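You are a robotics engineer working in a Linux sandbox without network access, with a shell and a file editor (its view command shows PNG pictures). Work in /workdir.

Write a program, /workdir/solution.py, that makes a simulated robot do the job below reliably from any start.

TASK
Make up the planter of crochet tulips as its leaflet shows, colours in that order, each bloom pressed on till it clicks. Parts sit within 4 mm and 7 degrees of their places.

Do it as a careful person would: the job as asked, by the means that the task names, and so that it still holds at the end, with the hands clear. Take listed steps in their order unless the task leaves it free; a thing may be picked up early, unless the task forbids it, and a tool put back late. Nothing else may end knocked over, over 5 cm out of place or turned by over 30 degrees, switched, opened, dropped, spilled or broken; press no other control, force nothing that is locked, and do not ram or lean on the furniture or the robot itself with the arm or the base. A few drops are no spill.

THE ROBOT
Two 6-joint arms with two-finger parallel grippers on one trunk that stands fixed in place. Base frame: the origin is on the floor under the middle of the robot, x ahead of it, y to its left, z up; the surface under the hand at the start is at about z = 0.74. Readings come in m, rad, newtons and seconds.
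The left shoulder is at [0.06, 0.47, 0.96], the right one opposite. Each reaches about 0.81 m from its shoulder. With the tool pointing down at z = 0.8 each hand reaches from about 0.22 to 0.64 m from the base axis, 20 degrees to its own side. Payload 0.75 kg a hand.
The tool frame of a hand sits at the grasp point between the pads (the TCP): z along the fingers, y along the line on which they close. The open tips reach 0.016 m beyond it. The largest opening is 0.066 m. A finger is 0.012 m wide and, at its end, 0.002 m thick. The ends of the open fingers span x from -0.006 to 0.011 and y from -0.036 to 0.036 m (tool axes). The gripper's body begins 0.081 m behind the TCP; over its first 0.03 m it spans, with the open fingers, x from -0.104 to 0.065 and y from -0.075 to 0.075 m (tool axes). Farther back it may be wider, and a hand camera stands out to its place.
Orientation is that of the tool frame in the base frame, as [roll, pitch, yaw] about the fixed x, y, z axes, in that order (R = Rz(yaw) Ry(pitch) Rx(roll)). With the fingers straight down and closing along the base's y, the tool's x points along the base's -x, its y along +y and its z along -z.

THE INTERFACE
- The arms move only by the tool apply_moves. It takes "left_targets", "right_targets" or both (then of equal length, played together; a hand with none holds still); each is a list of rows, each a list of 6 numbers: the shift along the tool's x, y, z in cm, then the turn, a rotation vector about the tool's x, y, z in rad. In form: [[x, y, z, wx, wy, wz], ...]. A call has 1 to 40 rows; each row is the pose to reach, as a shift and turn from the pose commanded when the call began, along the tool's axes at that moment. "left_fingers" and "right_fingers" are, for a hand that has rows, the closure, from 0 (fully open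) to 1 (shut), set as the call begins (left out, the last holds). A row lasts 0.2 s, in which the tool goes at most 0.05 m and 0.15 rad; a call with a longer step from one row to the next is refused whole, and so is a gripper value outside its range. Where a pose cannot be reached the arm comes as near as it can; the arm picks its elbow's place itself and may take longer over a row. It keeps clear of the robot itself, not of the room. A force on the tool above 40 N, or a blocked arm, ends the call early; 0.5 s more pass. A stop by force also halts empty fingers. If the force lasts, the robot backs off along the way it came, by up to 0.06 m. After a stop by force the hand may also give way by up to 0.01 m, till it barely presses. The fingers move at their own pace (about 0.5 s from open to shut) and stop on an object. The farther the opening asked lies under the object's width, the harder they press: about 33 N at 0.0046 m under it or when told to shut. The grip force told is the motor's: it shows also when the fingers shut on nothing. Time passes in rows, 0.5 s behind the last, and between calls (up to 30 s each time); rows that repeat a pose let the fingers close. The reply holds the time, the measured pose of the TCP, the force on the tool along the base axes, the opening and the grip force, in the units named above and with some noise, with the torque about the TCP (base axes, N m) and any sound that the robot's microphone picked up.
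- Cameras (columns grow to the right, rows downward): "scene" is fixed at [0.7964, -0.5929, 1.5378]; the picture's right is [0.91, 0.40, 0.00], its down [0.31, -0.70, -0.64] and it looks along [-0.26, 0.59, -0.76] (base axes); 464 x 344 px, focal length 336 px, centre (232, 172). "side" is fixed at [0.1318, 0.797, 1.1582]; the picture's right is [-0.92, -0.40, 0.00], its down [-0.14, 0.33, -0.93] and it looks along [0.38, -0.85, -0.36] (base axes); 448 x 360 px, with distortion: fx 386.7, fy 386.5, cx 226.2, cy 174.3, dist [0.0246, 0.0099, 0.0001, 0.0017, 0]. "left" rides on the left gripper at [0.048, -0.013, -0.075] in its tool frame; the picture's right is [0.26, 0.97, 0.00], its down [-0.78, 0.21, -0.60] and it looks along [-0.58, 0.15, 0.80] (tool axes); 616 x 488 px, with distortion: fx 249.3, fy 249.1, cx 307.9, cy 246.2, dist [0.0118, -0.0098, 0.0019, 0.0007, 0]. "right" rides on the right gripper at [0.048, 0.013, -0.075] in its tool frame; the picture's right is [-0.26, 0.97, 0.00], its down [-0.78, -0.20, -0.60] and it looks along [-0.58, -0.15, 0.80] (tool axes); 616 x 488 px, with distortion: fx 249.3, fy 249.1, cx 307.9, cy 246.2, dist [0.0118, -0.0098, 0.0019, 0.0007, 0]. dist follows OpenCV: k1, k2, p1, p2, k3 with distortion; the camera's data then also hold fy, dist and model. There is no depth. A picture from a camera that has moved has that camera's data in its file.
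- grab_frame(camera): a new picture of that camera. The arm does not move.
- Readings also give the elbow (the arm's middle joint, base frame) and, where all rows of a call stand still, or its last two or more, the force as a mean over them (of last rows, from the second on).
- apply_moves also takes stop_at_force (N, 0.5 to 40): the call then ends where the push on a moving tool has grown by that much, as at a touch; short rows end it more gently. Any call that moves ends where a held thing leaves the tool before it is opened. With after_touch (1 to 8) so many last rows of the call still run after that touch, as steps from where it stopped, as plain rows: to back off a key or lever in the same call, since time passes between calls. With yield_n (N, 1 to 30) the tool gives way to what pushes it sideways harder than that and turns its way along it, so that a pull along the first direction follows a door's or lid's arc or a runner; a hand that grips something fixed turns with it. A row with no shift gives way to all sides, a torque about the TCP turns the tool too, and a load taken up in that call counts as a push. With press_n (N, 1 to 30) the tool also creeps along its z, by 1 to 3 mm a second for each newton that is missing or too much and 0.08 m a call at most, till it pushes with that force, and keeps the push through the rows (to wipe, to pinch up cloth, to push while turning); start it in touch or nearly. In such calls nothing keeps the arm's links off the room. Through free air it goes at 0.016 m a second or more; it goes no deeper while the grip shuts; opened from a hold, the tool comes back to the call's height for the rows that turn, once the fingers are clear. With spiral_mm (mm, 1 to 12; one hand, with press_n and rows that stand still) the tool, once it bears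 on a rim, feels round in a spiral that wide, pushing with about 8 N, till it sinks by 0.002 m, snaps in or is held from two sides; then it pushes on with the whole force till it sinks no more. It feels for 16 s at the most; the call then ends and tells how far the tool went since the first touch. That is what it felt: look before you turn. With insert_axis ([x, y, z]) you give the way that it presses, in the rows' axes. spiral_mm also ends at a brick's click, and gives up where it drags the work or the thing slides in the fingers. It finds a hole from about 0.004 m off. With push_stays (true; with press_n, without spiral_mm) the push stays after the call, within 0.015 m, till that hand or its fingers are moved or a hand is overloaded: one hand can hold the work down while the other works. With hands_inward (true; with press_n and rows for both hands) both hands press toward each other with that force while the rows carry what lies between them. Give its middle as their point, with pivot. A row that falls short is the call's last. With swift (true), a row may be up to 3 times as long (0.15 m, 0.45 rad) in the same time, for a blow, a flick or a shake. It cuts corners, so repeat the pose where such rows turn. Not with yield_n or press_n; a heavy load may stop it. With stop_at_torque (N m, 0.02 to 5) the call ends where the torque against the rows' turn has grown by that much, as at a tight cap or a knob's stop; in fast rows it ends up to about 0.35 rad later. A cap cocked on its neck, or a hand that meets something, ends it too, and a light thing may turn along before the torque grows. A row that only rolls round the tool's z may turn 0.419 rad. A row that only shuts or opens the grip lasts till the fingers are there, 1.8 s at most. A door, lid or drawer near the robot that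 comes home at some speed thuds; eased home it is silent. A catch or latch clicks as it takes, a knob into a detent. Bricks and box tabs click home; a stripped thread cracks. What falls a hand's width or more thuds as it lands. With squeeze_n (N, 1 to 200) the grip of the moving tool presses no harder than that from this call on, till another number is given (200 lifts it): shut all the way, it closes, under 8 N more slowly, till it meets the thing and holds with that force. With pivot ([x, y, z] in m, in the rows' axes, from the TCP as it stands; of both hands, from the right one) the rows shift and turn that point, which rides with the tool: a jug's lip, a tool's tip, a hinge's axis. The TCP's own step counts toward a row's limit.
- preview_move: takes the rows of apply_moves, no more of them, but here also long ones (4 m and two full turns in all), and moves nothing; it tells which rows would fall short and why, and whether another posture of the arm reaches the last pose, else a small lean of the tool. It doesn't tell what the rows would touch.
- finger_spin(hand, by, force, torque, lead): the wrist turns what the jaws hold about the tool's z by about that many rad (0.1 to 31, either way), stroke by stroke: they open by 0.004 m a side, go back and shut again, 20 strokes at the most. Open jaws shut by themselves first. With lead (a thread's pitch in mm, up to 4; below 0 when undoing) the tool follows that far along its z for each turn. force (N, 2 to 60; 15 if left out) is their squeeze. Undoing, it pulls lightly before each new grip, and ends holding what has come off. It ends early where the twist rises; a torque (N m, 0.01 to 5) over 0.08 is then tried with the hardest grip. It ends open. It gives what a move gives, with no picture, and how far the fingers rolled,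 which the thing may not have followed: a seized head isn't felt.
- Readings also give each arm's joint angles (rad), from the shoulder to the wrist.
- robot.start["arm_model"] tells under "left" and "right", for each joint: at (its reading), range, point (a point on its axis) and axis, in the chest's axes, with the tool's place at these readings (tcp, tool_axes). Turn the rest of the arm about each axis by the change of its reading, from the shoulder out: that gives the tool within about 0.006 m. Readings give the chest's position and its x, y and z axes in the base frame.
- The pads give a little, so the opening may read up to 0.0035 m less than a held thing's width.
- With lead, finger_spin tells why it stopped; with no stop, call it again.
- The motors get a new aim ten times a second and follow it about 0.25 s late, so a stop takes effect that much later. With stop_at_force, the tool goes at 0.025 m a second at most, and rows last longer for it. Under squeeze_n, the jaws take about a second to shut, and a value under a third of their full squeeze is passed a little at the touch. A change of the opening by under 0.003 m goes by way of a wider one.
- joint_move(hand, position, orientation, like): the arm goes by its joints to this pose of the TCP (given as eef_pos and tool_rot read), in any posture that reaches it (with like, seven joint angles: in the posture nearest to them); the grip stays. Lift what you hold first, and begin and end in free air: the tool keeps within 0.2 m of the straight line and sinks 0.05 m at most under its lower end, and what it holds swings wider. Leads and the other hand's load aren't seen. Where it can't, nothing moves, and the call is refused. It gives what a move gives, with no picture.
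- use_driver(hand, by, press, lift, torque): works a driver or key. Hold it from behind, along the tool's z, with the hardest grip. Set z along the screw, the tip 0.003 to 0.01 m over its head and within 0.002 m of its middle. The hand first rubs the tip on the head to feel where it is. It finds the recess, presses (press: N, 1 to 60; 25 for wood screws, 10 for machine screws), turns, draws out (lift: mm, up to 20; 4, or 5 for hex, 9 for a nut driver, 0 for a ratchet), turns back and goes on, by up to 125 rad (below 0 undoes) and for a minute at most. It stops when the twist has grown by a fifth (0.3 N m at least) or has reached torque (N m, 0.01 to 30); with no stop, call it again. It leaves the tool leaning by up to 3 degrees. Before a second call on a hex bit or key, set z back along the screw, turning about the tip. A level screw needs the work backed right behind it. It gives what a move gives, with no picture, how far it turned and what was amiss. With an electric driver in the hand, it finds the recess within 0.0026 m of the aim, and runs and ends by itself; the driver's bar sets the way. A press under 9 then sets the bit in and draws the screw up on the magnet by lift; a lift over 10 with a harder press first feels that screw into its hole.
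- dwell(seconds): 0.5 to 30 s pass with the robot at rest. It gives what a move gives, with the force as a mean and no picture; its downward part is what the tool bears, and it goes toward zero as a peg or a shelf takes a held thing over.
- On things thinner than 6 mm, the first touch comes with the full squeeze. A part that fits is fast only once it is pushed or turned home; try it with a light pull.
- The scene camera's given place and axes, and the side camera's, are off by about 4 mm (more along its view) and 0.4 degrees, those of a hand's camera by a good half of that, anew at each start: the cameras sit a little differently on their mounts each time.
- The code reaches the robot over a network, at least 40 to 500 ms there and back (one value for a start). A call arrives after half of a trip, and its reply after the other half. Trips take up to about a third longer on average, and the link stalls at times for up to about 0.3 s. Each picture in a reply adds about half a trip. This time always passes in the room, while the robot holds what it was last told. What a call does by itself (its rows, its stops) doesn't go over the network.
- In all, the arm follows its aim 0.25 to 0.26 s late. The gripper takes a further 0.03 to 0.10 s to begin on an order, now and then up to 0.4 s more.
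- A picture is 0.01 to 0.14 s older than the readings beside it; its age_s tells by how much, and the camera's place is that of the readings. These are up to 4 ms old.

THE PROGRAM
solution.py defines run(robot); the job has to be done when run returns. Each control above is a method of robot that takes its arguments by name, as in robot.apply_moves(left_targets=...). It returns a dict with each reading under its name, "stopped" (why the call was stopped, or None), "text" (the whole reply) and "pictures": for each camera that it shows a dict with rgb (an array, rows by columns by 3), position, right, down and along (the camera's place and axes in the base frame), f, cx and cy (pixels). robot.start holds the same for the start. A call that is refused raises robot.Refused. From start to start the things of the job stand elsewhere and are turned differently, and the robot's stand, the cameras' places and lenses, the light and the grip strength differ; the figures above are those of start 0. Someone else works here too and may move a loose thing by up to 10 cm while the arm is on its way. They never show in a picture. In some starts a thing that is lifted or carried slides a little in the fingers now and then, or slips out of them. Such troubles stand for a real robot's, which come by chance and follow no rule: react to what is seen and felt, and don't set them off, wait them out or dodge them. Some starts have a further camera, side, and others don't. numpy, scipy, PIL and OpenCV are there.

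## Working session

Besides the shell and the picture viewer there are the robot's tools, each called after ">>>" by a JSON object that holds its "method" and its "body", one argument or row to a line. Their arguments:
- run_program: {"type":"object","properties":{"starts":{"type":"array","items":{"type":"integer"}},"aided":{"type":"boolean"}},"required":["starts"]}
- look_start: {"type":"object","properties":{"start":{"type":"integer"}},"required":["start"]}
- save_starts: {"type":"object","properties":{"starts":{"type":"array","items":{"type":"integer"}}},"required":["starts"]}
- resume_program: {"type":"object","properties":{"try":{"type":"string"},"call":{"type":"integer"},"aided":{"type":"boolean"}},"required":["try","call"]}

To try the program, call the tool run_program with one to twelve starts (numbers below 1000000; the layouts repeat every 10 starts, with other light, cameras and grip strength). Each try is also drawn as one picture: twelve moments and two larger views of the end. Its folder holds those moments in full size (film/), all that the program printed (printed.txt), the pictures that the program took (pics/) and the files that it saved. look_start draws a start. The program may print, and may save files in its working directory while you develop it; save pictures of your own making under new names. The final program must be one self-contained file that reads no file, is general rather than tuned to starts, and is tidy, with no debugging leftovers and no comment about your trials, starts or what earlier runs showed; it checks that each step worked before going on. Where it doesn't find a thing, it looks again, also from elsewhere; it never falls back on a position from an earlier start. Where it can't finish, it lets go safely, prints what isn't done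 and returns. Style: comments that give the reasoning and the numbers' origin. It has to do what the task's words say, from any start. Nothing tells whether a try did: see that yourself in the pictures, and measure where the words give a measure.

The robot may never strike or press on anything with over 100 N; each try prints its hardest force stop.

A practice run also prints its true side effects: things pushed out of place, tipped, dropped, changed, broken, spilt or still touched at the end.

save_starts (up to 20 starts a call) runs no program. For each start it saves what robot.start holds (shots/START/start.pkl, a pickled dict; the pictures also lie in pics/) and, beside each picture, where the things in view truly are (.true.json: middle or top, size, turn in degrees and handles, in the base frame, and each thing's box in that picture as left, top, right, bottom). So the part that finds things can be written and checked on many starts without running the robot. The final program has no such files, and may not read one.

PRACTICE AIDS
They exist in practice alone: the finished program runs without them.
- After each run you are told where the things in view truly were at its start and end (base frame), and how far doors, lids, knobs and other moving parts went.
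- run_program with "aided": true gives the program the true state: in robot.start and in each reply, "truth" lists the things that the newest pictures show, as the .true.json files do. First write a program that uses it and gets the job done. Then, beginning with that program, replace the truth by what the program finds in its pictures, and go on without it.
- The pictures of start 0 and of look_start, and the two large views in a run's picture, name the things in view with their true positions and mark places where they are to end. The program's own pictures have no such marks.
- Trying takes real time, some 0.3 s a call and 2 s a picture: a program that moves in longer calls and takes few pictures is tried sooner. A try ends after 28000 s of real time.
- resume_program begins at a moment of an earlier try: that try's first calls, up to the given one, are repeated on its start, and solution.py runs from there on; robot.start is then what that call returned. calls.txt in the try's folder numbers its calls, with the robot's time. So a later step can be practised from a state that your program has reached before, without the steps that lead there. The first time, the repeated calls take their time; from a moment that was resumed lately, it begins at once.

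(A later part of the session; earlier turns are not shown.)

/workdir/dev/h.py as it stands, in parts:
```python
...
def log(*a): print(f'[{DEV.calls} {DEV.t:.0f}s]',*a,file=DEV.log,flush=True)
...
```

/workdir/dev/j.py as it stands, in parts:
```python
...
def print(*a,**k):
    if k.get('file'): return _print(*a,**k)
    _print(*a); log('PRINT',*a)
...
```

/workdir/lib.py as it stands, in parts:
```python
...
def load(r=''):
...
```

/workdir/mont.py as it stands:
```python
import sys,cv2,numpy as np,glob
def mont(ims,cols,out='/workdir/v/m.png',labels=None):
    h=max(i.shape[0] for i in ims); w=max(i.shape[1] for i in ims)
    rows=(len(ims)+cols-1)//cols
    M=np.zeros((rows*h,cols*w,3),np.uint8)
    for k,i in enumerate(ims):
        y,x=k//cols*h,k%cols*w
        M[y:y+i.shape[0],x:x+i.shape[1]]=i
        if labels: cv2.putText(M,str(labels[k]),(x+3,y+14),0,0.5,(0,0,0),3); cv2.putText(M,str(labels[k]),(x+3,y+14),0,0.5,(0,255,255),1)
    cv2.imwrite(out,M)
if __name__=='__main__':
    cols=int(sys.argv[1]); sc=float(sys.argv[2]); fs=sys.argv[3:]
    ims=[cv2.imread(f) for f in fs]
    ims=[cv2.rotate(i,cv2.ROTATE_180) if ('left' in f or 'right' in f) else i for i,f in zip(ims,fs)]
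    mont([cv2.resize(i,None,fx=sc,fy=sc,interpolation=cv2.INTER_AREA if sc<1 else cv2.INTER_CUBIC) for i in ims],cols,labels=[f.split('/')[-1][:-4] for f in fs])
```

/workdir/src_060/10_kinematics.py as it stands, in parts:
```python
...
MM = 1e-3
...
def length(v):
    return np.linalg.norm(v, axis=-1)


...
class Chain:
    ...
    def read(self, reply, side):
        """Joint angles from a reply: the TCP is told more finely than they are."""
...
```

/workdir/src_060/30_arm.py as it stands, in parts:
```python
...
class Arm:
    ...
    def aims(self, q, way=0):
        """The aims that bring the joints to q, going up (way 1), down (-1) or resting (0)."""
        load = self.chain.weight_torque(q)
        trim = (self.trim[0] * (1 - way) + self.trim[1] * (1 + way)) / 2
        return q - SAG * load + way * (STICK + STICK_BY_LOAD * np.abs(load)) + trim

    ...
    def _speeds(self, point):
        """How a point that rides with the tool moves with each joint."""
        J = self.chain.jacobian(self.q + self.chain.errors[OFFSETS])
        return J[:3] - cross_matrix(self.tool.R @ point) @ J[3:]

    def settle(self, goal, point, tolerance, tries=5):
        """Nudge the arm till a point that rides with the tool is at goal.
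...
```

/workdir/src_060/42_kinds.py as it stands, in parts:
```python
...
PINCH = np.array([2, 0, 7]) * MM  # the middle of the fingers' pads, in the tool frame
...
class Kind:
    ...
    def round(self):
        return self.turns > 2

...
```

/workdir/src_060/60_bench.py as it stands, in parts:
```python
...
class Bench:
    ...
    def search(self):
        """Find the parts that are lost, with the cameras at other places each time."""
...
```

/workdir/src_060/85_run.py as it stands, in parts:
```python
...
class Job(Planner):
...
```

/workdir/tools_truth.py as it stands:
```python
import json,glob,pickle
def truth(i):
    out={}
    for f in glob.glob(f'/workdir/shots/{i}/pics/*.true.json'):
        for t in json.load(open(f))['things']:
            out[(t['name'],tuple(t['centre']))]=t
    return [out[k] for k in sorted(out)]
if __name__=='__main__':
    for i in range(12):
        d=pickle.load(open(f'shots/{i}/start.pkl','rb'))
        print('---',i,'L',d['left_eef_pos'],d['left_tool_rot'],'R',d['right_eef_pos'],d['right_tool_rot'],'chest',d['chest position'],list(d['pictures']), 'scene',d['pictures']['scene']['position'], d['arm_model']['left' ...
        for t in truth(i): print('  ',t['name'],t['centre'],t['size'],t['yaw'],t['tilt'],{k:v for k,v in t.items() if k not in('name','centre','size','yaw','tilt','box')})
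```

```bash
cd /workdir; cp sol_060.py solution.py; for s in 161 162 164; do grep -v "fit\|find" runs/061_start$s/log.txt | cut -c12-230 | tr -s ' '; done
```

```text
 [55.1 -0.9 92.3] h57 t35 q4 0.93 [-0.9 1.5 -1.1] [-1.5 1.2 -1.6] [-0.2 -1.1 -1.8] [ 0.1 -0.8 -1.5] [ 0.2 -0.7 -1.4] [-0.2 0.8 0.9] [-0.7 0.3 0.1]
 [55.1 -0.9 92.3] h42 t35 q4 0.88 [ 0.3 -0.7 -2.4] [-0.5 -1.2 -3. ] [-0.5 0.1 -1.2] [-0.1 0.9 1.5] [-0.1 1. 1.4] [-0.8 -0.1 -1.1] [-0.4 0.3 -0.7]
 [55.1 -0.9 92.3] h57 t35 q4 0.94 [-0.5 0.3 -1.1] [-0.7 0.2 -1.5] [-1.3 0.1 -1.2] [-0.5 0.1 -0.1]
 [55.1 -0.9 92.3] h72 t45 q4 0.84 [-0.4 0.9 3.1] [-0.4 0.8 -1.6] [-0.6 -0.8 -2.6] [-0.5 -0.6 -0.9] [ 0.7 -0. -0.4]
r [44.8 9. 92. ] h30 t45 q4 0.77 [ 0.4 1. -0.7] [-0.7 -0.1 -2.2] [-1.1 -0.6 -2.5] [-0.1 -0.4 -0.6]
r [40.2 -1.5 92. ] h77 t45 q4 0.57 [0.1 0.6 0.5]
r [42.4 1. 92. ] h21 t45 q4 0.69 [-1.7 0.2 -1.4] [-2.3 0.2 -2.3] [-0.7 -1.5 -2. ] [ 0.9 -0.7 0.5] [0.1 0.1 0.5]
r [45.4 -3.4 92. ] h75 t45 q4 0.63 [0.1 1.1 1. ] [0.3 0.2 0.3]
r [40. -0.9 92. ] h29 t35 q4 0.72 [-0.6 0. -0.4]
r [37.7 -4.8 92. ] h72 t35 q4 0.61 [-0.2 -0.7 -0. ]
r [39.4 -0.3 92. ] h88 t45 q4 0.73 [-0.1 0.2 0.1]
r [49.7 0.8 92. ] h39 t45 q4 0.48 [ 1.2 -1.3 -0.8] [ 1. -0.7 1.2] [0.8 0.6 1.7] [0.7 0.4 1.4] [-0.6 -0.1 -0.9] [-1.5 0.6 -0.5] [0.4 0.3 0.9]
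r [36.7 9.4 92. ] h56 t25 q4 1.10 [ 0.1 0.6 -1.9] [-0.8 -0.7 -1.6] [0.6 1.3 2.5] [0.9 1.5 2.5] [0.2 0.3 0.1]
trim [[-0.4 -1.4 11.4 -5.3 -5.9 -4.6]
 5.4 3.7 1.2 6.9]]
l [47.3 5.5 92. ] h-62 t25 q4 0.94 [-2.5 0.6 -0.6] [ 0.6 -0.2 3.4] [ 1.7 -0.4 3.7] [ 1.5 -0. 1.4] [-0.4 0.2 -1.1] [-0.2 0. 1.2] [ 0.8 -0.8 1.2] [-0.5 0.1 0.5]
l [34.4 2.8 92. ] h-79 t35 q4 0.62 [ 0.5 -1.5 1.3] [ 0. -1.1 0.9] [ 0.1 -0.7 0.3]
l [46.6 -4.8 92. ] h-78 t35 q4 0.96 [-1.2 -1.9 -0.6] [ 0.4 0.3 -1. ] [-0.5 1.2 -1.5] [0.9 0.1 0.9] [0.5 0.2 0.1]
l [44.8 5.1 92. ] h-30 t35 q4 0.63 [-0.4 -1. 0.3] [-0.8 -0.1 -0.7] [ 0.1 0.8 -0.6]
l [51.9 3.7 92. ] h-75 t45 q4 0.75 [-0.2 0.4 -1.3] [-0.8 1.7 -2.5] [0.7 0.1 1.3] [ 0.6 -1. 1.2] [-0. -1.2 1.1] [ 0.2 0.9 -0.8] [1.2 0.9 0.8] [0.3 0.1 0.9]
l [52.7 7.2 92. ] h-81 t25 q4 1.20 [ 1. -0.2 -2.2] [-0.8 1. -1.9] [ 0.1 0.6 -0.6]
l [39.3 -9.9 92. ] h-65 t35 q4 0.80 [-0.8 -2.3 -0.2] [-2.5 -0.3 -1.4] [ 0.8 1.5 -1.5] [ 1.2 1. -0.3] [-0.4 -0.6 -0.1]
trim [[-0.7 4.6 1.4 0.6 1.2 -3.1]
 -4.1 0.7 -1.8 -1.3]]
 [55.1 -0.9 92.3] h57 t35 q4 0.96 [-1. 2. 2.] [-2.6 0.5 -5.2] [-1.4 -1.6 -5.1] [ 0.5 -0.3 0.4]
 [55.1 -0.9 92.3] h42 t35 q4 0.92 [ 1.1 0.2 -0.3] [-1.3 -2.3 -3.4] [-0.5 -1.5 -2.6] [1.4 0.2 4.4] [-1.2 0.1 -1.8] [-0.6 0.1 -1.4] [-0.5 0. -1.7] [ 0.1 -0.7 -2.1]
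 [55.1 -0.9 92.3] h57 t35 q4 0.95 [ 0.1 -0.1 -2.4] [-0.5 -1.2 -1.9] [1.1 0.3 1.1] [-0.4 -0.3 -0.1]
 [55.1 -0.9 92.3] h72 t45 q4 0.84 [ 0.5 -0.1 -2.5] [ 0.9 -0.1 1.2] [ 0.2 -0. -0.3]
r [44.8 9. 92. ] h30 t45 q4 0.81 [ 0.9 -0.6 0.3] [0.9 0. 0.8] [-0.6 -0.5 -0.3]
r [40.2 -1.5 92. ] h77 t45 q4 0.59 [ 0.6 1.6 -0.1] [-0. -0.1 -0.9]
r [42.4 1. 92. ] h21 t45 q4 0.73 [-1.3 1.6 -2. ] [-0.3 0.4 -0.8]
r [45.4 -3.4 92. ] h75 t45 q4 0.65 [-0.2 0.1 -0.6]
r [40. -0.9 92. ] h29 t35 q4 0.75 [ 1.2 0.3 -0.4] [1. 0.2 0.5] [0.2 0.6 0.2]
r [37.7 -4.8 92. ] h72 t35 q4 0.63 [-1.7 -0.3 1. ] [-0.4 1.4 1.2] [0.7 0.5 1.1] [-0.3 -0.8 -1.1] [-0. -0.4 -0.7]
r [39.4 -0.3 92. ] h88 t45 q4 0.74 [-0.5 -1.4 -2.6] [1.1 1.1 3. ] [1.2 1.6 3.2] [-1.4 0.2 -1.4] [0.7 0.5 1.5] [-0.2 0.1 0.4]
r [49.7 0.8 92. ] h39 t45 q4 0.53 [-0.1 -0.2 1.3] [-0.2 0.2 0.4]
r [36.7 9.4 92. ] h56 t25 q4 1.14 [ 0.5 0.4 -2.4] [ 0.6 -0.2 -2.3] [ 0. -0.8 -2. ] [-1.6 1.3 0.9] [-1. 0. -0.9] [-0.4 -0.9 -0.6] [-0.1 -0.2 -0.4]
trim [[-2.5 2.7 2.4 5.2 0.6 -1. ]
 4.3 -1.3 -2.8 -2.3]]
l [47.3 5.5 92. ] h-62 t25 q4 0.93 [-1.5 -1.4 -0.6] [-0.7 -0.9 1. ] [ 0.4 -0.4 1. ] [ 0.5 -0.4 0.9] [-0.2 0.7 -1.3] [-0.3 0.7 -0.6]
l [34.4 2.8 92. ] h-79 t35 q4 0.62 [-0. 1.7 -0.8] [-0.4 0.3 0. ]
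l [46.6 -4.8 92. ] h-78 t35 q4 0.98 [0.1 0.7 1.9] [1. 0.4 0.9] [-0.7 -0.4 -0.2]
l [44.8 5.1 92. ] h-30 t35 q4 0.64 [0.7 1.6 0.1] [ 0.4 0.6 -0. ]
l [51.9 3.7 92. ] h-75 t45 q4 0.76 [-1.4 -0.3 -0.3] [-1.1 -0.5 0. ] [-0.3 0.1 0.2]
l [52.7 7.2 92. ] h-81 t25 q4 1.21 [-1.3 -1.6 -1.1] [-0.1 -0.1 -1.2] [-0.3 0.1 -0.1]
l [39.3 -9.9 92. ] h-65 t35 q4 0.82 [-2.1 -0.7 0. ] [-0.7 -1.1 -0.4] [ 0.6 -0.2 -0.7]
trim [[ 0.3 -1.9 -0.1 -0.6 -2.4 0.1]
 -1. -2.4 1.8 -0.8]]
 [55.1 -0.9 92.3] h57 t35 q4 0.89 [ 0.7 -0.2 -1.6] [ 0.7 -0.9 1.5] [0.8 0.1 1.8] [0.6 0.2 1.5] [0.4 0.3 1.3] [-0.7 -0.2 -4.2] [-1.1 0.4 0.1] [-0.7 0.6 0.4]
 [55.1 -0.9 92.3] h42 t35 q4 0.85 [-0.6 -0.4 -1.5] [-0.5 -0.1 -1. ] [-0.4 -0.1 -0.6]
 [55.1 -0.9 92.3] h57 t35 q4 0.91 [-1.1 -0.2 -0.6] [-0.4 0.3 2. ] [0.6 1. 2.6] [0.6 0.5 0.4]
 [55.1 -0.9 92.3] h72 t45 q4 0.80 [1.1 0.5 0.7] [ 0.4 0.2 -0.4]
 [44.8 9. 92. ] h30 t45 q4 0.75 [ 0.2 -1.1 -1.3] [ 0.5 -0.3 0.2]
r [40.2 -1.5 92. ] h77 t45 q4 0.55 [0.8 0.3 1.9] [1.7 0.5 2.1] [ 0.5 -0.5 -0. ]
r [42.4 1. 92. ] h21 t45 q4 0.66 [-0.6 0.5 -0.7] [-1.5 -1.1 -2. ] [-0.7 -0.4 -0.4]
r [45.4 -3.4 92. ] h75 t45 q4 0.60 [-0.4 -0.5 -0.3]
r [40. -0.9 92. ] h29 t35 q4 0.70 [-1.2 1. 1. ] [0.3 0.4 0.1]
r [37.7 -4.8 92. ] h72 t35 q4 0.58 [-0.3 0.8 -0.1]
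r [39.4 -0.3 92. ] h88 t45 q4 0.70 [-1.1 -1.3 -1.9] [ 0.1 -0.5 -0.2]
r [49.7 0.8 92. ] h39 t45 q4 0.46 [-0.1 -1. 0.5] [1.6 0.6 2.2] [-0.3 -0.4 -1. ] [-0.5 -0.3 -1.3] [-1. -0.3 -1.4] [-0.7 0.3 0.3]
r [36.7 9.4 92. ] h56 t25 q4 1.06 [ 0.3 1.1 -1.2] [-0.4 -0.5 -1.4] [-0.3 -0.5 -1.2] [-0.3 -0.1 -0.3]
trim [[-2. 1.8 -3. 2.1 -1.7 1. ]
 -4.1 -0. 1.7 0.5]]
l [47.3 5.5 92. ] h-62 t25 q4 0.92 [ 0.5 -1.4 1.5] [-0.2 -0.3 -1.1] [-1. 0.3 -1.4] [-0.6 0.6 -1. ] [0.3 0.1 0.4]
l [34.4 2.8 92. ] h-79 t35 q4 0.61 [-0.8 0.6 -0.8] [-0.8 0.1 -0.5]
l [46.6 -4.8 92. ] h-78 t35 q4 0.95 [-0.8 1.1 -0.4] [-0.3 0.6 -0.1]
l [44.8 5.1 92. ] h-30 t35 q4 0.62 [ 0.2 -1.3 1.2] [-0.3 0.5 -0.4]
l [51.9 3.7 92. ] h-75 t45 q4 0.75 [-1.1 -0.2 0.9] [-0.3 -0.8 1.8] [ 0.4 -0.2 0.4]
l [52.7 7.2 92. ] h-81 t25 q4 1.18 [ 0.6 -1.1 -0.7] [-0.4 -0.4 -2.6] [-1. 0.4 -1.8] [-1. 0.6 -1.7] [ 1.6 -0.8 2.2] [ 1.2 0.1 -0.1] [ 1.1 0.1 -0.2] [0.2 0.7 0.2]
l [39.3 -9.9 92. ] h-65 t35 q4 0.81 [ 0.3 -0.2 1.7] [ 0.6 -0.5 0.4]
trim [[-0.7 0.7 4.8 -2.3 -1. -2.6]
 -2.5 1.4 -1.6 -0.1]]
```

```bash
cd /workdir; export OMP_NUM_THREADS=1 OPENBLAS_NUM_THREADS=1; cat > dev/x4.py <<'E'
exec(open('/workdir/lib.py').read())
np.set_printoptions(precision=1,suppress=True,linewidth=190)
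for s in (162,):
    d=pickle.load(open(f'/workdir/runs/061_start{s}/settle.pkl','rb')); b=Job(types.SimpleNamespace(start=d['start']))
    for side,goal,rec in d['D'][:2]+d['D'][10:11]+d['D'][12:13]:
        arm=b.link.arms[side]; print(side)
        for k,(e,q,aim,trim,t) in enumerate(rec):
            arm.trim=trim; arm.q=q
            mid=arm.aims(q); half=(arm.aims(q,1)-arm.aims(q,-1))/2
            if k: print('      daim',(aim-rec[k-1][2])*1e3,' dq',(q-rec[k-1][1])*1e3)
            else: print('  half',half*1e3,'speeds z',arm._speeds(PINCH)[2]*1e3)
            print('  e',e/MM,'lag',(aim-mid)*1e3)
E
python3 dev/x4.py; grep -n "def read" -A22 src/10_kinematics.py | cut -c1-160
```

```text
right
  half [ 4.7 15.2 10.8  2.4  1.6  4.5] speeds z [   0.  -664.7 -401.7   26.  -101.    -0.1]
  e [-1.  2.  2.] lag [ 2.6 -1.1 -1.3 -1.1 -1.2  2.5]
      daim [  5.1   7.4 -13.2  -4.    4.9   7.2]  dq [ -0.    1.  -22.   -1.   10.7   3.5]
  e [-2.6  0.5 -5.2] lag [ 7.7  5.3  7.5 -4.  -6.9  6.3]
      daim [ 3.7 -9.1 15.2 -1.8 -6.6  3.3]  dq [ 4.1 -0.1  1.5 -1.5 -4.9  3.2]
  e [-1.4 -1.6 -5.1] lag [ 7.3 -3.7 21.2 -4.3 -8.6  6.4]
      daim [-11.9  -8.9  14.2   8.4  -3.4 -15.4]  dq [-0.5 -0.8 16.2  4.4 -4.2 -4.3]
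  e [ 0.5 -0.3  0.4] lag [ -4.1 -11.8  19.1  -0.3  -7.9  -4.7]
right
  half [ 5.5 16.8 12.1  3.1  2.2  5.5] speeds z [   0.  -665.7 -406.7  -11.6 -107.7   -0.1]
  e [ 1.1  0.2 -0.3] lag [-0.6  0.7  0.5 -0.2 -4.5  1.5]
      daim [ -4.9  15.5 -13.4   3.4  -2.4  -6. ]  dq [  0.1   8.  -21.5   0.3   3.2  -0. ]
  e [-1.3 -2.3 -3.4] lag [ -5.6   8.3   8.7   2.8 -10.1  -4.5]
      daim [ -1.5 -24.2  13.1   1.6  11.   -2.8]  dq [-0.4 -1.   2.8  1.7  3.3  0. ]
  e [-0.5 -1.5 -2.6] lag [ -6.7 -14.9  18.9   2.8  -2.4  -7.4]
      daim [ -1.1  -6.2  20.3   0.1 -14.1  -0.3]  dq [ -0.2  -1.7  22.6   1.3 -10.7  -1.7]
  e [1.4 0.2 4.4] lag [ -7.6 -19.5  16.5   1.6  -5.9  -5.9]
      daim [ -1.4  23.2 -40.7   1.9  17.3  -3.2]  dq [ -3.    2.  -21.8   1.9  13.3  -3.7]
  e [-1.2  0.1 -1.8] lag [-6.1  1.8 -2.4  1.7 -1.9 -5.5]
      daim [ 13.1 -14.6  15.6  -9.4  -0.1  16.5]  dq [ 2.2 -0.7  1.6 -6.9  0.8  6.1]
  e [-0.6  0.1 -1.4] lag [  4.8 -12.1  11.7  -0.8  -2.8   5. ]
      daim [ 0.8 -1.3  4.3 -0.7 -2.9  1.2]  dq [ 0.3 -0.4 -0.1 -0.4  0.2  1.1]
  e [-0.5  0.  -1.7] lag [  5.2 -13.   16.   -1.   -5.9   5.1]
      daim [ 0.5 -1.   6.5 -0.7 -5.5  1.2]  dq [ 1.7 -0.3 -0.4 -1.6  0.2  2.2]
  e [ 0.1 -0.7 -2.1] lag [  4.1 -13.7  22.9  -0.1 -11.6   4.1]
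right
  half [ 6.3 12.9  8.8  0.6  1.3  3.8] speeds z [   0.  -557.5 -365.2   92.2  -32.5   -0.1]
  e [-0.5 -1.4 -2.6] lag [-0.8  0.9  3.2 -0.9  0.4  1.6]
      daim [ -6.3   1.2  13.9  13.5  -5.9 -22.1]  dq [ -1.5  -0.5  21.   18.6 -11.5 -20.8]
  e [1.1 1.1 3. ] lag [-5.6  2.5 -4.  -6.   5.8  0.3]
      daim [ -0.2   4.3 -13.3  -7.1   6.2   9.6]  dq [-0.2  0.1 -1.3 -6.4  3.1  5. ]
  e [1.2 1.6 3.2] lag [ -5.6   6.6 -16.   -6.7   9.    4.9]
      daim [ 12.9  -5.6 -14.1 -18.6   4.8  32.7]  dq [ -0.4   0.1 -17.1 -17.2   7.2  28.1]
  e [-1.4  0.2 -1.4] lag [  7.7   1.1 -12.8  -8.1   6.7   9.6]
      daim [  2.5 -10.2  23.9  10.  -11.  -12.3]  dq [ 3.  -0.7 10.7  5.7 -7.9 -1.4]
  e [0.7 0.5 1.5] lag [ 7.2 -8.5  0.3 -3.7  3.6 -1.3]
      daim [-14.   19.5 -11.3  10.1   3.8 -21.6]  dq [ -1.9   0.3  -1.2   9.3  -0.2 -20.5]
  e [-0.2  0.1  0.4] lag [-4.9 10.7 -9.8 -3.   7.6 -2.4]
right
  half [ 5.7 14.6  8.5 -1.2  0.3  3.4] speeds z [   0.  -633.8 -376.6  -18.5  -76.5   -0.1]
  e [ 0.5  0.4 -2.4] lag [-0.1  3.9 -2.  -0.9 -0.8  0. ]
      daim [ -5.6  -5.1  17.6   1.9 -12.9  -4.8]  dq [ 0.4 -0.3  1.9 -0.  -4.6 -0. ]
  e [ 0.6 -0.2 -2.3] lag [-6.1 -0.9 13.6  1.1 -9.1 -4.7]
      daim [-1.   1.3  7.8  0.  -9.2 -0.1]  dq [-0.4  0.3  1.8  0.1 -6.4  0.5]
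  e [ 0.  -0.8 -2. ] lag [ -6.7   0.2  19.6   1.  -11.8  -5.4]
      daim [-0.7 -3.3  5.6  0.2 -2.3 -0.5]  dq [-4.4 -0.   8.3  2.2 -3.2 -3.9]
  e [-1.6  1.3  0.9] lag [ -3.1  -3.1  16.9  -0.9 -11.   -2. ]
      daim [ 12.1  15.7 -28.1  -4.9  13.6  12.1]  dq [  2.3   5.8 -17.6  -1.6  13.5   1.9]
  e [-1.   0.  -0.9] lag [  6.8   6.8   6.4  -4.3 -11.    8.2]
      daim [ 1.6 -2.4  3.  -0.8 -0.4  1.9]  dq [ 1.9  3.9 -6.4 -1.3  3.3  2. ]
  e [-0.4 -0.9 -0.6] lag [  6.6   0.6  15.7  -3.7 -14.7   8.1]
      daim [ -2.7 -14.2   4.6   1.7   9.2  -4.1]  dq [ 0.2 -0.9  1.8 -0.8  2.2  1.1]
  e [-0.1 -0.2 -0.4] lag [  3.6 -12.6  18.6  -1.2  -7.7   2.9]
272:    def read(self, reply, side):
273-        """Joint angles from a reply: the TCP is told more finely than they are."""
274-        coarse = self.sign * np.array(reply[side + "_joint angles"])[JOINTS]
275-        told, model = tool_reading(reply, side), self.nominal(coarse)
276-        miss = np.r_[told.p - model.p, rotvec_of(told.R @ model.R.T)]
277-        weight = 1 / np.array([0.1 * MM] * 3 + [0.6e-3] * 3)
278-        rows = np.vstack([self.jacobian(coarse) * weight[:, None], np.eye(6) / 0.7e-3])
279-        return coarse + np.linalg.lstsq(rows, np.r_[miss * weight, np.zeros(6)], rcond=None)[0]
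280-
281-
282-def tool_reading(reply, side):
283-    return Pose(np.array(reply[side + "_eef_pos"], float),
284-                Rotation.from_euler("xyz", reply[side + "_tool_rot"]).as_matrix())
285-
286-
```

```bash
cd /workdir; sed -n 46,66p dev/j.py | cut -c1-260; cat > dev/plumbstat.py <<'E'
import re,glob,numpy as np
R=[]
for f in sorted(glob.glob('/workdir/runs/05[4-9]_start*/log.txt')):
    cur={}; P=[]; active=None
    for l in open(f):
        m=re.search(r'MOVE (adjust \d+ )?(\w+) bloom',l)
        if m: active=dict(run=f.split('/')[-2],col=m.group(2),adj=bool(m.group(1)),pl=[],ch=[],ok=True); 
        if m and m.group(1) and m.group(2) in cur: cur[m.group(2)]['ok']=False
        m=re.search(r'plumb \[([^\]]*)\] -> \[([^\]]*)\]',l)
        if m and active: active['pl'].append((np.array(m.group(1).split(),float),np.array(m.group(2).split(),float)))
        m=re.search(r'pushed \[([^\]]*)\]',l)
        if m and active: cur[active['col']]=active; R.append(active); active=None
        m=re.search(r'CHECK (\d+) (\w+) bloom (\S+) (True|False) \[([^\]]*)\]',l)
        if m and m.group(2) in cur: cur[m.group(2)]['ch'].append(np.array(m.group(5).split(),float))
import collections
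def rep(name,key):
    D=collections.defaultdict(list)
    for r in R: D[key(r)].append(not r['ok'])
    print(name,{k:'%d/%d'%(sum(v),len(v)) for k,v in sorted(D.items())})
rep('colour',lambda r:r['col']); rep('adj',lambda r:r['adj']); rep('nplumb',lambda r:len(r['pl']))
rep('lat resid',lambda r:-1 if not r['pl'] else min(int(np.hypot(*r['pl'][-1][1][:2])/.4),4))
rep('z resid',lambda r:-9 if not r['pl'] else int(np.clip(round(r['pl'][-1][1][2]),-2,2)))
rep('sum z',lambda r:-9 if not r['pl'] else int(np.clip(round(sum(p[1][2] for p in r['pl'])),-3,3)))
rep('last move',lambda r:-1 if not r['pl'] else min(int(np.hypot(*r['pl'][-1][0][:2])),4))
rep('first check',lambda r:-1 if not r['ch'] else min(int(np.hypot(*r['ch'][0][:2])/.5),5))
E
python3 dev/plumbstat.py
```

```text
        finally: del arm.straight
    def set_plumb(s,arm,slot):
        m=slot.kind.shape.middle*UP; b=((arm.tool@arm.grip).place(m)-slot.plumb.place(m))/MM
        super().set_plumb(arm,slot); log('  plumb',b,'->',((arm.tool@arm.grip).place(m)-slot.plumb.place(m))/MM)
    def push_home(s,arm,slot,*a):
        log('  entry',((arm.tool@arm.grip).p-slot.pose.p)/MM)
        try: super().push_home(arm,slot,*a)
        finally: log('  pushed',((arm.tool@arm.grip).p-slot.pose.p)/MM,'F',DEV.last.get(arm.side+'_contact_force'))
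_settle=Arm.settle
def _s(self,goal,point,*a,**k):
    r=_settle(self,goal,point,*a,**k)
    if r>1.5*MM: log('  settle miss',(goal-self.tool.place(point))/MM,'F',DEV.last.get(self.side+'_contact_force'))
    return r
Arm.settle=_s
_print=print
def print(*a,**k):
    if k.get('file'): return _print(*a,**k)
    _print(*a); log('PRINT',*a)
_lower=Arm.lower
def _l(self,point,bottom,force,step,done=lambda:False,axis=UP):
    T=[]
colour {'pink': '13/49', 'purple': '8/36', 'red': '1/31', 'white': '9/39', 'yellow': '18/54'}
adj {False: '29/160', True: '20/49'}
nplumb {0: '0/25', 1: '49/184'}
lat resid {-1: '0/25', 0: '10/36', 1: '18/72', 2: '17/67', 3: '3/8', 4: '1/1'}
z resid {-9: '0/25', -1: '1/4', 0: '10/28', 1: '22/80', 2: '16/72'}
sum z {-9: '0/25', -1: '1/4', 0: '10/28', 1: '22/80', 2: '8/51', 3: '8/21'}
last move {-1: '0/25', 0: '3/29', 1: '6/52', 2: '11/39', 3: '9/23', 4: '20/41'}
first check {-1: '0/25', 0: '2/18', 1: '6/63', 2: '5/39', 3: '12/27', 4: '8/14', 5: '16/23'}
```

```bash
cd /workdir; cat >> dev/plumbstat.py <<'E'
np.set_printoptions(precision=1,suppress=True,linewidth=170)
for adj in (False,True):
  for lo,hi in ((0,1),(1,2),(2,3),(3,4),(4,20)):
    X=[]
    for r in R:
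        if r['pl'] and r['ch'] and r['adj']==adj and lo<=np.hypot(*r['pl'][0][0][:2])<hi:
            b=r['pl'][0][0][:2]; u=b/max(np.hypot(*b),1e-6); v=np.array([-u[1],u[0]]); a=r['pl'][0][1][:2]; c=r['ch'][0][:2]; e=r['ch'][-1][:2]
            X.append([a@u,a@v,c@u,c@v,e@u,e@v,not r['ok']])
    if X: X=np.array(X); print(adj,lo,hi,len(X),'mean',X.mean(0),'sd',X.std(0))
print('failures: before | after plumb | first check | last check')
for r in R:
    if r['pl'] and not r['ok']: print(r['run'][-3:],r['col'][:3],'A' if r['adj'] else '-',r['pl'][0][0][:2],r['pl'][0][1],r['ch'][0][:2],r['ch'][-1][:2])
E
python3 dev/plumbstat.py | tail -n +8
```

```text
first check {-1: '0/25', 0: '2/18', 1: '6/63', 2: '5/39', 3: '12/27', 4: '8/14', 5: '16/23'}
False 0 1 28 mean [ 0.3 -0.   0.2 -0.1  0.1 -0.1  0.1] sd [0.4 0.4 0.7 0.6 0.7 0.9 0.3]
False 1 2 43 mean [ 0.3  0.1  0.4 -0.   0.  -0.   0.1] sd [0.5 0.4 0.8 0.7 1.4 0.7 0.3]
False 2 3 26 mean [ 0.2 -0.1  0.3 -0.4 -0.1 -0.2  0.3] sd [0.4 0.5 1.  1.1 1.1 1.3 0.4]
False 3 4 13 mean [ 0.1  0.  -0.5  0.4 -0.6 -0.2  0.4] sd [0.4 0.5 1.1 1.2 2.  1.5 0.5]
False 4 20 25 mean [ 0.4 -0.   0.1  0.2  0.4  0.5  0.4] sd [0.3 0.4 1.8 1.3 2.1 1.6 0.5]
True 0 1 1 mean [0.1 0.2 0.1 1.7 2.6 1.8 1. ] sd [0. 0. 0. 0. 0. 0. 0.]
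True 1 2 9 mean [-0.3  0.1  0.2  0.  -0.1  0.5  0.2] sd [0.7 0.6 0.9 1.2 0.8 1.1 0.4]
True 2 3 13 mean [-0.4 -0.   0.1 -0.4  0.8 -0.   0.3] sd [0.5 0.5 1.  1.  1.4 0.7 0.5]
True 3 4 10 mean [-1.   0.  -0.9 -0.6 -0.6 -0.8  0.4] sd [0.9 0.5 0.9 1.3 1.3 1.2 0.5]
True 4 20 16 mean [-0.6  0.1  0.1  0.3 -0.  -0.   0.6] sd [0.4 0.6 1.8 1.8 2.3 1.8 0.5]
failures: before | after plumb | first check | last check
132 pin - [-0.1 -1.9] [ 0.6 -0.3  1. ] [-0.5 -3.1] [-0.1 -4.9]
132 pin A [ 0.6 -5.1] [ 1.   0.5 -0.9] [-1.6 -3.2] [-2.5 -5. ]
134 yel - [-1.6 -1.3] [-0.1 -0.8  1. ] [-0.4 -0.7] [-3.4  0. ]
134 pur - [-4.3 -0.6] [ 0.3 -0.6  3.2] [3.2 2.5] [1.5 2.3]
134 yel A [-2.7  1.1] [ 0.8 -0.8  0.9] [ 0.6 -1.6] [ 0.5 -2.3]
134 yel A [ 2.  -1.6] [0.4 1.  1. ] [ 1.9 -1.1] [ 3.  -2.4]
134 yel A [ 4. -2.] [-0.   0.6  1.2] [2.4 3.2] [2.3 1.9]
136 pur - [ 0.9 -0.1] [ 0.3 -0.6  1.2] [ 0.7 -1.2] [ 1.9 -1.8]
136 pin - [-0.4  8.2] [-0.1  0.3  0.3] [-2.3  5.6] [-0.3  4.4]
136 pin A [-2.7  4.8] [ 0.2 -1.   1. ] [-0.  -1.8] [ 0.5 -2.5]
139 pur - [-0.2  1.9] [-1.   0.4  1.8] [ 1.2 -0.9] [ 1.7 -2.1]
139 whi - [-1.2  1.6] [-0.4  0.   0.9] [-2.1 -0.1] [-2.6 -1.2]
139 whi A [-1.2  0.7] [0.7 0.3 3.9] [-0.   0.2] [ 0.1 -2.3]
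139 whi A [1.8 0.1] [0.8 0.6 1.4] [1.4 2.9] [1.4 2.9]
139 whi A [2.  2.3] [ 0.4 -0.   3.5] [ 0.7 -0.5] [-0.7 -2.7]
139 whi A [ 0.1 -0.4] [ 0.2 -0.1  1.5] [1.7 0.3] [ 2.4 -2.1]
140 yel - [ 6.1 -2.5] [-0.2  0.1 -0.4] [-1.9  1.8] [0.6 3.8]
141 pin - [2.4 2.7] [-0.   0.   2.1] [-1.5 -0.5] [-2.7 -1.4]
142 yel - [-2.   1.1] [0.8 1.  4.3] [2.4 0.6] [ 3.1 -0.4]
142 pur - [3.3 0.3] [ 0.4 -0.6  0.2] [ 0.4 -1.8] [ 2.8 -2.5]
142 whi - [2.3 1.8] [0.4 0.3 0.5] [0.3 0.4] [ 2.6 -1.7]
142 pin - [3.9 7.8] [-0.3  0.1  0.3] [3.3 1.1] [3.  0.6]
142 pur A [ 1.8 -1.4] [-0.4  0.1  0.8] [ 1.7 -0.1] [ 2.4 -0.8]
142 whi A [ 2.  -1.9] [ 0.2  0.3 -0.2] [0.  0.2] [ 2.  -1.2]
143 pin - [4.1 2. ] [ 0.4 -0.1  0.5] [-2.2 -1. ] [-4.6 -2. ]
144 yel - [3.6 0.2] [0.4 0.5 1.7] [-0.6  0.4] [ 2.9 -2.1]
145 yel - [7.  0.4] [ 0.2 -0.1  1.2] [-1.  -1.6] [ 2.8 -2.5]
147 yel - [-1.1 -0.8] [ 0.  -0.2  1.9] [ 1.7 -1.1] [4.2 3.7]
147 pur - [-0.8 -2. ] [-0.3  0.9  0.8] [-2.8 -0.2] [-2.5  0.6]
147 yel A [4.8 4.9] [-0.8  0.   1.3] [2.3 3.1] [2.2 2.2]
147 yel A [2.4 3. ] [-1.7 -3.   1.2] [ 1.6 -3.3] [ 1.2 -3.9]
147 yel A [ 1.9 -2.5] [-1.   0.2  1.7] [-1.7 -0.8] [-1.3 -1.8]
150 yel - [ 4.8 -0.9] [0.5 0.7 0.8] [1.7 0.3] [3. 3.]
150 pin - [6.5 5.1] [ 0.8 -0.  -0. ] [-0.1  1.2] [0.2 2.6]
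150 yel A [3.3 3.2] [-0.2 -0.4  0.7] [1.5 3.3] [1.2 3.2]
150 yel A [1.8 3.1] [-0.4 -1.3  1. ] [-0.8 -1.9] [-0.9 -2.5]
150 pin A [1.5 4.4] [-0.5 -0.9  1. ] [-0.4 -1. ] [-2.2 -3.6]
149 red - [0.2 0. ] [0.4 0.2 3.1] [0.6 0.4] [ 0.8 -2.8]
151 pur - [-4.2 -2.6] [-0.9 -0.1  3.1] [-0.5  0.9] [3.1 1.7]
152 whi - [1.7 2.8] [-0.2  0.9  0.5] [-0.6  0.5] [-0.7 -3.4]
153 yel - [ 1.1 -0.6] [ 0.8 -0.3  3.7] [ 1.1 -2.5] [ 0.5 -3.5]
153 whi - [2.7 1.2] [ 0.8 -0.4  0.1] [ 1.3 -1.6] [ 0.2 -2.8]
153 pin - [2.4 2.5] [ 0.3 -0.4  1.4] [-0.2 -1.5] [-1.3 -3.1]
156 pin - [6.2 0.8] [ 0.2 -0.2  1.7] [1.7 3.6] [3.6 3.7]
156 pin A [5.7 6. ] [-0.7 -0.3  1. ] [ 1.2 -2. ] [-0.9 -4. ]
156 pin A [-2.3 -3.6] [ 0.2 -0.1  1.2] [ 2.  -1.8] [ 2.8 -2.3]
158 yel - [ 3.8 -2. ] [0.5 0.3 1.5] [1.8 0.4] [ 3.8 -0.1]
158 pur - [-1.4  1.5] [ 0.5 -0.2  1.2] [ 0.4 -1. ] [ 1.5 -1.8]
158 yel A [ 4. -0.] [-0.5 -1.4  3.3] [ 0.3 -2.6] [ 1.1 -3.4]
```

```bash
cd /workdir; sed -n 194,262p src/30_arm.py | cut -c1-170; grep -h "comedown" runs/05[4-9]*/log.txt | cut -c1-420 | head; grep -h "settle miss" runs/05[69]*/log.txt | wc -l; grep -c "holds the" runs/05[1469]_start*/printed.txt | grep -v ":0"
```

```text
    def come_down_to(self, pose, point, tolerance):
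        """Arrive at pose from above with this point of the tool on its plumb line.

        Each arrival scatters by about 1 mm, but the readings show by how much,
        and from there a short way straight down drifts by only a third of that.
        So the hand bobs up and comes down again till an arrival is good.
        """
        bias = np.zeros(3)
        for attempt in range(14):
            bob = pose.shifted(bias + np.outer([8, 4, 0], UP) * MM)
            self.follow(self.chain.solve(bob), stride=0.004, relax=False, learn=attempt % 4 == 0)
            miss = pose.place(point) - self.tool.place(point)
            if length(miss[:2]) < tolerance * (1 + attempt / 10) and abs(miss[2]) < 1.5 * MM:
                return
            if attempt > 1 and length(miss) > 5 * MM:
                raise Trouble(f"something holds the {self.side} hand back")
            bias = np.clip(bias + 0.5 * miss * (attempt % 4 > 0), -4 * MM, 4 * MM)

    def lower(self, point, bottom, force, step, done=lambda: False, axis=UP):
        """Take a point of the tool down along an axis to bottom, pushing with force at the most.

        Aiming deeper would make a blocked tool skid sideways, as the joints give
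        unequally. So the way that is owed is turned into a force, and each joint
        is given its own share of that force.
        """
        start, lag = self.tool, self.aim - self.aims(self.q)
        top = start.place(point)
        wanted, drift = top[2], np.zeros(3)
        while not done():
            at, speeds = self.tool.place(point), self._speeds(point)
            owed = max(at[2] - wanted, 0)
            push = owed / (speeds[2] ** 2 @ GIVE)
            if push > force or at[2] < bottom[2] - 2 * MM:
                break
            advance = np.clip(at[2] - bottom[2], 3 * MM, step)
            wanted -= advance
            drift[:2] += 0.5 * np.clip(bottom + axis * (at[2] - bottom[2]) - at, -2 * MM, 2 * MM)[:2]
            drift = np.clip(drift, -4 * MM, 4 * MM)
            q = self.chain.solve(start.shifted(drift + axis * (wanted + owed - top[2])))
            aim = self.aims(q) + lag - GIVE * speeds[2] * push
            self.send(np.array([(self.aim + aim) / 2, aim, aim]))
        self.send(np.array([self.aims(self.q)] * 2))

    def fingers(self, opening, squeeze=FULL_SQUEEZE):
        closure = float(np.clip(1 - opening / FULL_OPENING, 0, 1))
        self._rows(self.chain.nominal(self.aim[None]), squeeze_n=squeeze, **{self.side + "_fingers": closure})

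    def look(self):
        picture = self.link.call("grab_frame", camera=self.side)["pictures"][self.side]
        for arm in (self, self.other):
            arm.check_grip()
        return View(picture, self, self.other)

    def looking(self, eye, at, lift=20 * DEG):
        """Tool poses from which the camera at eye sees at, lift off the fingers' direction.

        The open fingers hide the sides of the picture from about 22 degrees on.
        """
        gaze = unit(at - eye)
        R = leaning(np.arctan2(gaze[..., 1], gaze[..., 0]), np.arccos(-gaze[..., 2]) - lift)
        return Pose(eye - apply(R, self.chain.mount().p), R)


class Link:
    """The robot's two arms, kept up to date by every reply."""

    def __init__(self, robot):
        self.robot = robot
        self.pressing = None  # the slot that a click would come from
33
runs/051_start125/printed.txt:1
runs/051_start126/printed.txt:2
```

```bash
cd /workdir; cat > dev/x5.py <<'E'
import pickle,numpy as np,sys
exec(open('/workdir/lib.py').read())
S=[]
for s in (161,162,164):
    S+=[[length(r[0])/MM for r in rec] for _,_,rec in pickle.load(open(f'/workdir/runs/061_start{s}/settle.pkl','rb'))['D']]
for name,tol in (('now',[1]*5),('grow/2',[1,1.5,2,2.5,3]),('grow/4',[1,1.25,1.5,1.75,2]),('sq',[1+(k/3)**2 for k in range(5)]),('grow/3',[1+k/3 for k in range(6)])):
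    F=[];N=[]
    for x in S:
        k=next((k for k,e in enumerate(x[:len(tol)]) if e<tol[k]),min(len(tol),len(x)-1)); F.append(x[k]); N.append(k)
    print(name,'mean %.2f'%np.mean(F),np.round(np.sort(F)[-6:],1),'nudges %.1f'%np.mean(N))
E
python3 dev/x5.py; python3 - <<'E'
import re
for s in (162,166,167):
    L=[l.split() for l in open(f'/workdir/runs/060_start{s}/calls.txt')]
    run=0
    for i,l in enumerate(L):
        if l[3]=='apply_moves': run+=1
        else:
            if run>=12: print(s,l[0],l[1],run,' '.join('%.1f'%(float(L[j][1])-float(L[j-1][1])) for j in range(i-run,i)))
            run=0
E
```

```text
now mean 0.82 [1.2 1.2 1.4 1.6 1.7 4.2] nudges 2.5
grow/2 mean 1.08 [2.  2.  2.  2.1 2.1 2.3] nudges 1.6
grow/4 mean 0.93 [1.6 1.6 1.6 1.7 1.7 1.7] nudges 1.8
sq mean 0.92 [1.6 1.7 1.7 1.7 1.9 2.1] nudges 1.9
grow/3 mean 0.98 [1.6 1.6 1.7 1.7 1.9 2.1] nudges 1.8
162 154 347.1 18 2.9 1.3 1.4 1.3 2.5 1.5 1.3 2.4 2.1 1.9 1.9 1.5 1.4 1.3 1.3 1.3 1.3 1.1
162 198 438.4 23 2.4 2.5 2.5 2.5 2.3 2.4 2.3 2.5 2.3 1.5 1.4 1.3 1.3 1.3 1.3 1.4 1.3 1.3 1.3 1.3 1.4 1.3 1.1
162 245 527.6 23 2.3 2.5 2.5 2.4 2.5 2.5 2.3 2.5 2.3 2.4 2.3 1.5 1.3 1.4 1.3 1.3 1.3 1.3 1.4 1.3 1.3 1.3 1.1
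162 285 601.0 19 2.4 2.5 2.5 2.3 2.5 2.4 1.5 1.3 1.3 1.3 1.4 1.3 1.3 1.3 1.3 1.4 1.3 1.3 1.1
162 321 665.8 16 2.4 2.2 2.1 1.5 1.3 1.4 1.3 1.3 1.3 1.4 1.3 1.3 1.3 1.4 1.3 1.3
162 362 741.0 16 2.4 2.5 2.3 2.4 1.5 1.3 1.3 1.4 1.3 1.3 1.3 1.4 1.3 1.3 1.3 1.1
162 397 807.0 14 2.4 1.5 1.3 1.3 1.4 1.3 1.3 1.3 1.4 1.3 1.3 1.3 1.3 1.4
162 438 888.8 16 2.3 2.3 2.3 1.5 1.3 1.4 1.3 1.3 1.3 1.3 1.4 1.3 1.3 1.3 1.3 1.1
162 473 956.4 14 2.3 1.6 1.3 1.3 1.3 1.6 1.6 1.5 1.6 1.5 1.3 1.4 1.8 1.1
162 535 1080.1 15 2.4 2.1 1.5 1.4 1.3 1.3 1.3 1.4 1.3 1.3 1.3 1.3 1.4 1.3 1.1
162 592 1188.8 16 2.4 2.1 2.3 1.6 1.5 1.5 1.5 1.5 1.6 1.5 1.3 1.3 1.3 1.4 1.3 1.1
162 639 1303.6 13 2.4 2.5 2.5 2.3 2.6 2.5 2.3 1.5 1.3 1.3 1.4 1.1 0.9
162 773 1593.2 13 2.2 2.5 2.5 2.4 2.3 2.3 1.5 1.4 1.3 1.3 1.3 1.1 1.5
162 952 1930.9 14 2.4 2.3 2.3 2.3 1.6 1.3 1.3 1.3 1.3 1.4 1.3 1.3 1.3 1.4
166 152 331.9 17 2.8 1.3 1.3 1.3 2.3 1.3 1.3 2.3 2.3 1.9 2.1 1.7 1.3 1.3 1.3 1.3 1.2
166 189 400.6 16 2.3 2.3 1.5 1.3 1.3 1.3 1.3 1.3 1.3 1.3 1.3 1.3 1.3 1.3 1.3 1.1
166 236 490.4 27 2.4 2.5 2.5 2.3 2.5 2.5 2.3 2.5 2.5 2.3 2.3 2.5 1.5 1.3 1.3 1.4 1.3 1.3 1.3 1.3 1.3 1.3 1.3 1.3 1.3 1.3 1.1
166 281 570.3 20 2.3 2.3 2.5 2.3 2.3 2.5 1.5 1.3 1.3 1.3 1.3 1.4 1.3 1.3 1.3 1.3 1.3 1.3 1.3 1.1
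166 322 641.7 20 2.3 2.3 2.3 2.3 2.5 2.3 1.5 1.3 1.3 1.3 1.3 1.3 1.4 1.2 1.3 1.4 1.2 1.3 1.5 1.2
166 359 706.0 15 2.4 2.3 1.5 1.3 1.3 1.3 1.3 1.4 1.3 1.3 1.3 1.3 1.3 1.3 1.1
166 401 788.2 19 2.5 2.1 2.3 2.1 2.1 1.5 1.5 1.5 1.5 1.5 1.5 1.5 1.5 1.3 1.3 1.3 1.3 1.3 1.1
166 439 852.6 17 2.4 2.1 2.2 1.6 1.3 1.3 1.3 1.3 1.2 1.3 1.3 1.3 1.3 1.3 1.3 1.3 1.1
166 498 996.3 16 2.4 2.5 1.5 1.3 1.3 1.3 1.3 1.3 1.4 1.3 1.3 1.3 1.3 1.3 1.3 1.1
166 533 1061.3 15 2.5 2.1 1.5 1.5 1.6 1.4 1.5 1.6 1.5 1.5 1.5 1.3 1.3 1.3 1.1
166 595 1183.0 16 2.2 2.3 1.5 1.3 1.2 1.4 1.3 1.3 1.3 1.3 1.3 1.3 1.3 1.3 1.3 1.4
166 647 1302.5 14 2.6 2.5 2.5 2.5 2.8 2.7 2.3 1.7 1.3 1.3 1.3 1.3 1.1 0.9
166 946 1912.1 19 2.3 2.5 2.6 2.3 2.5 2.3 1.5 1.3 1.3 1.3 1.3 1.3 1.3 1.3 1.3 1.3 1.3 1.3 1.1
167 149 332.1 15 2.6 1.4 1.2 2.5 1.4 1.2 2.1 2.2 1.7 1.8 1.5 1.2 1.3 1.2 1.0
167 185 397.2 14 2.3 1.4 1.3 1.2 1.2 1.2 1.3 1.2 1.2 1.3 1.2 1.3 1.2 1.2
167 223 467.2 17 2.2 2.1 2.2 2.4 1.5 1.2 1.2 1.3 1.2 1.2 1.3 1.2 1.3 1.2 1.3 1.2 1.1
167 268 554.9 25 2.2 2.2 2.5 2.4 2.3 2.2 2.3 2.2 2.2 2.5 2.2 2.2 1.5 1.2 1.3 1.2 1.3 1.2 1.2 1.3 1.2 1.2 1.3 1.2 1.3
167 308 629.7 18 2.2 2.5 2.2 2.3 2.4 1.4 1.3 1.2 1.2 1.4 1.2 1.2 1.3 1.2 1.2 1.3 1.2 1.1
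167 349 704.5 20 2.3 2.2 2.3 2.4 2.2 2.3 2.2 2.4 1.5 1.2 1.2 1.3 1.2 1.2 1.3 1.2 1.2 1.3 1.2 1.1
167 389 781.4 19 2.1 2.2 2.3 2.2 2.3 2.4 1.4 1.3 1.2 1.3 1.4 1.5 1.4 1.4 1.5 1.2 1.3 1.2 1.0
167 430 855.5 17 2.2 2.0 2.3 2.0 1.5 1.4 1.5 1.4 1.4 1.5 1.4 1.5 1.2 1.2 1.3 1.2 1.1
167 472 933.8 17 2.2 2.5 2.4 2.1 1.4 1.3 1.2 1.2 1.3 1.2 1.2 1.3 1.2 1.3 1.7 1.3 1.0
167 552 1105.3 16 2.3 2.1 2.0 1.5 1.2 1.2 1.3 1.2 1.2 1.3 1.2 1.3 1.2 1.2 1.3 1.0
167 618 1231.0 15 2.3 1.4 1.5 1.4 1.4 1.5 1.9 1.5 1.4 1.3 1.2 1.2 1.3 1.2 1.6
167 677 1357.5 14 2.1 2.4 2.5 2.4 2.2 2.3 2.4 1.5 1.2 1.3 1.3 1.2 1.1 1.3
167 724 1437.6 20 2.3 2.2 2.2 2.5 2.6 2.4 1.5 1.2 1.3 1.2 1.2 1.3 1.2 1.2 1.2 1.3 1.2 1.2 1.3 1.2
167 1021 2049.5 18 2.1 2.2 2.3 2.2 2.2 1.5 1.2 1.2 1.3 1.2 1.2 1.3 1.2 1.2 1.3 1.2 1.2 1.1
```

```bash
cd /workdir; cat > dev/pat.py <<'E'
import sys,glob,os,json
run=sys.argv[1]; a,b=int(sys.argv[2]),int(sys.argv[3])
L=[l.split() for l in open(f'/workdir/runs/{run}/calls.txt')]
fs=sorted(glob.glob(f'/workdir/runs/{run}/pics/*.json'),key=lambda f:int(os.path.basename(f).split('_')[0]))
G=[i for i,l in enumerate(L) if l[3]=='grab_frame']; fs=fs[len(fs)-len(G):]; pic=dict(zip(G,fs))
o=[]
for i in range(a,min(b,len(L))):
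    o.append('<%s>'%os.path.basename(pic[i])[:-5].replace('_right','R').replace('_left','L') if i in pic else '%.1f'%(float(L[i][1])-float(L[i-1][1])))
print(' '.join(o))
E
python3 dev/pat.py 060_start166 360 600; echo; python3 dev/pat.py 060_start162 590 760
```

```text
1.6 3.3 <407L> <408R> 5.7 2.9 1.1 7.7 <414L> 2.7 2.7 1.3 1.4 1.5 2.1 2.7 <422L> 7.2 5.4 <426R> <427L> 2.5 2.1 2.3 2.1 2.1 1.5 1.5 1.5 1.5 1.5 1.5 1.5 1.5 1.3 1.3 1.3 1.3 1.3 1.1 <447L> <448R> 1.3 3.3 <451L> <452R> 5.7 2.6 1.1 2.8 <458L> 2.8 2.7 1.3 2.1 2.5 <464L> 4.3 5.0 <467R> <468L> 2.4 2.1 2.2 1.6 1.3 1.3 1.3 1.3 1.2 1.3 1.3 1.3 1.3 1.3 1.3 1.3 1.1 <487L> <488R> 1.3 3.3 <491L> <492R> 5.3 2.5 0.9 7.1 <497L> 2.7 2.5 1.3 1.3 1.3 2.2 2.7 <506L> 9.0 5.7 <509R> <510L> 2.6 2.3 2.3 2.3 5.8 6.6 6.7 5.4 <520R> <521L> 2.5 2.8 2.3 2.5 5.6 6.5 6.7 5.2 <530R> <531L> 2.4 2.5 1.5 1.3 1.3 1.3 1.3 1.3 1.4 1.3 1.3 1.3 1.3 1.3 1.3 1.1 <549L> <550R> 1.3 3.3 <553L> <554R> 5.4 2.6 0.9 5.4 <559L> 2.7 2.5 1.9 2.5 <564L> 5.9 5.0 <567R> <568L> 2.5 2.1 1.5 1.5 1.6 1.4 1.5 1.6 1.5 1.5 1.5 1.3 1.3 1.3 1.1 <585L> <586R> 1.4 3.2 <589L> <590R> 5.2 6.3 1.4 5.6 <595L> 2.6 2.5 1.7 1.3 1.5 1.4 1.2 1.1 2.8 <606L> 6.4 <608L> 2.7 1.3 1.3 1.1 1.4 3.3 <615L> 1.5 8.3 <618L> 2.7 2.7 1.3 1.3 1.5 1.3 2.3 3.0 <627L> 7.7 5.6 <631R> <632L> 2.2 2.3 1.5 1.3 1.2 1.4 1.3 1.3 1.3 1.3 1.3 1.3 1.3 1.3 1.3 1.4 <649L> <650R> 1.3 3.5 <653L> <654R>

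1.1 <646L> <647R> 1.2 3.3 <650L> <651R> 5.9 2.5 1.2 7.7 <656L> 6.5 <658L> 6.6 <660L> 6.4 <662L> 6.6 <665L> 6.9 <667L> 4.2 3.7 <670L> 2.5 2.5 1.3 2.0 2.9 <676L> 6.9 5.9 <679R> <680L> 2.4 2.5 2.5 2.3 2.6 2.5 2.3 1.5 1.3 1.3 1.4 1.1 0.9 <694L> <695R> 1.6 1.5 1.4 1.3 <701L> <702R> 2.1 3.5 <705L> <706R> 5.9 5.0 1.2 5.9 <711R> 2.7 2.6 1.9 1.3 1.1 2.6 <718R> 5.3 1.3 4.6 <722L> <723R> 2.4 2.5 2.5 2.4 4.8 6.6 6.8 4.7 <733L> <734R> 2.2 2.5 2.7 2.5 1.6 1.3 1.3 1.3 1.3 1.2 0.9 <746R> <747L> 2.0 1.3 1.3 1.4 <752R> <753L> 1.4 3.3 <756R> <757L> 5.3 6.3 5.0 <761L> 6.1 <764L> 1.7 6.2 <767L> 2.5 2.3 1.5 1.4 1.3 1.3 1.3 1.2 <776L> 1.5 5.4 <779R> 1.7 <781L> <782R> 1.3 3.4 <785L> <786R> 5.7 1.4 5.4 <790L> 6.0 <792L> 6.7 <794L> 7.0 <796L> 3.4 <798L> 6.6 <801L> 9.5 1.0 5.1 <805R> 2.6 2.5 1.3 1.3 1.7 2.7 <812R> 5.7 4.9 <815L> <816R> 3.9 <818L> 2.2
```

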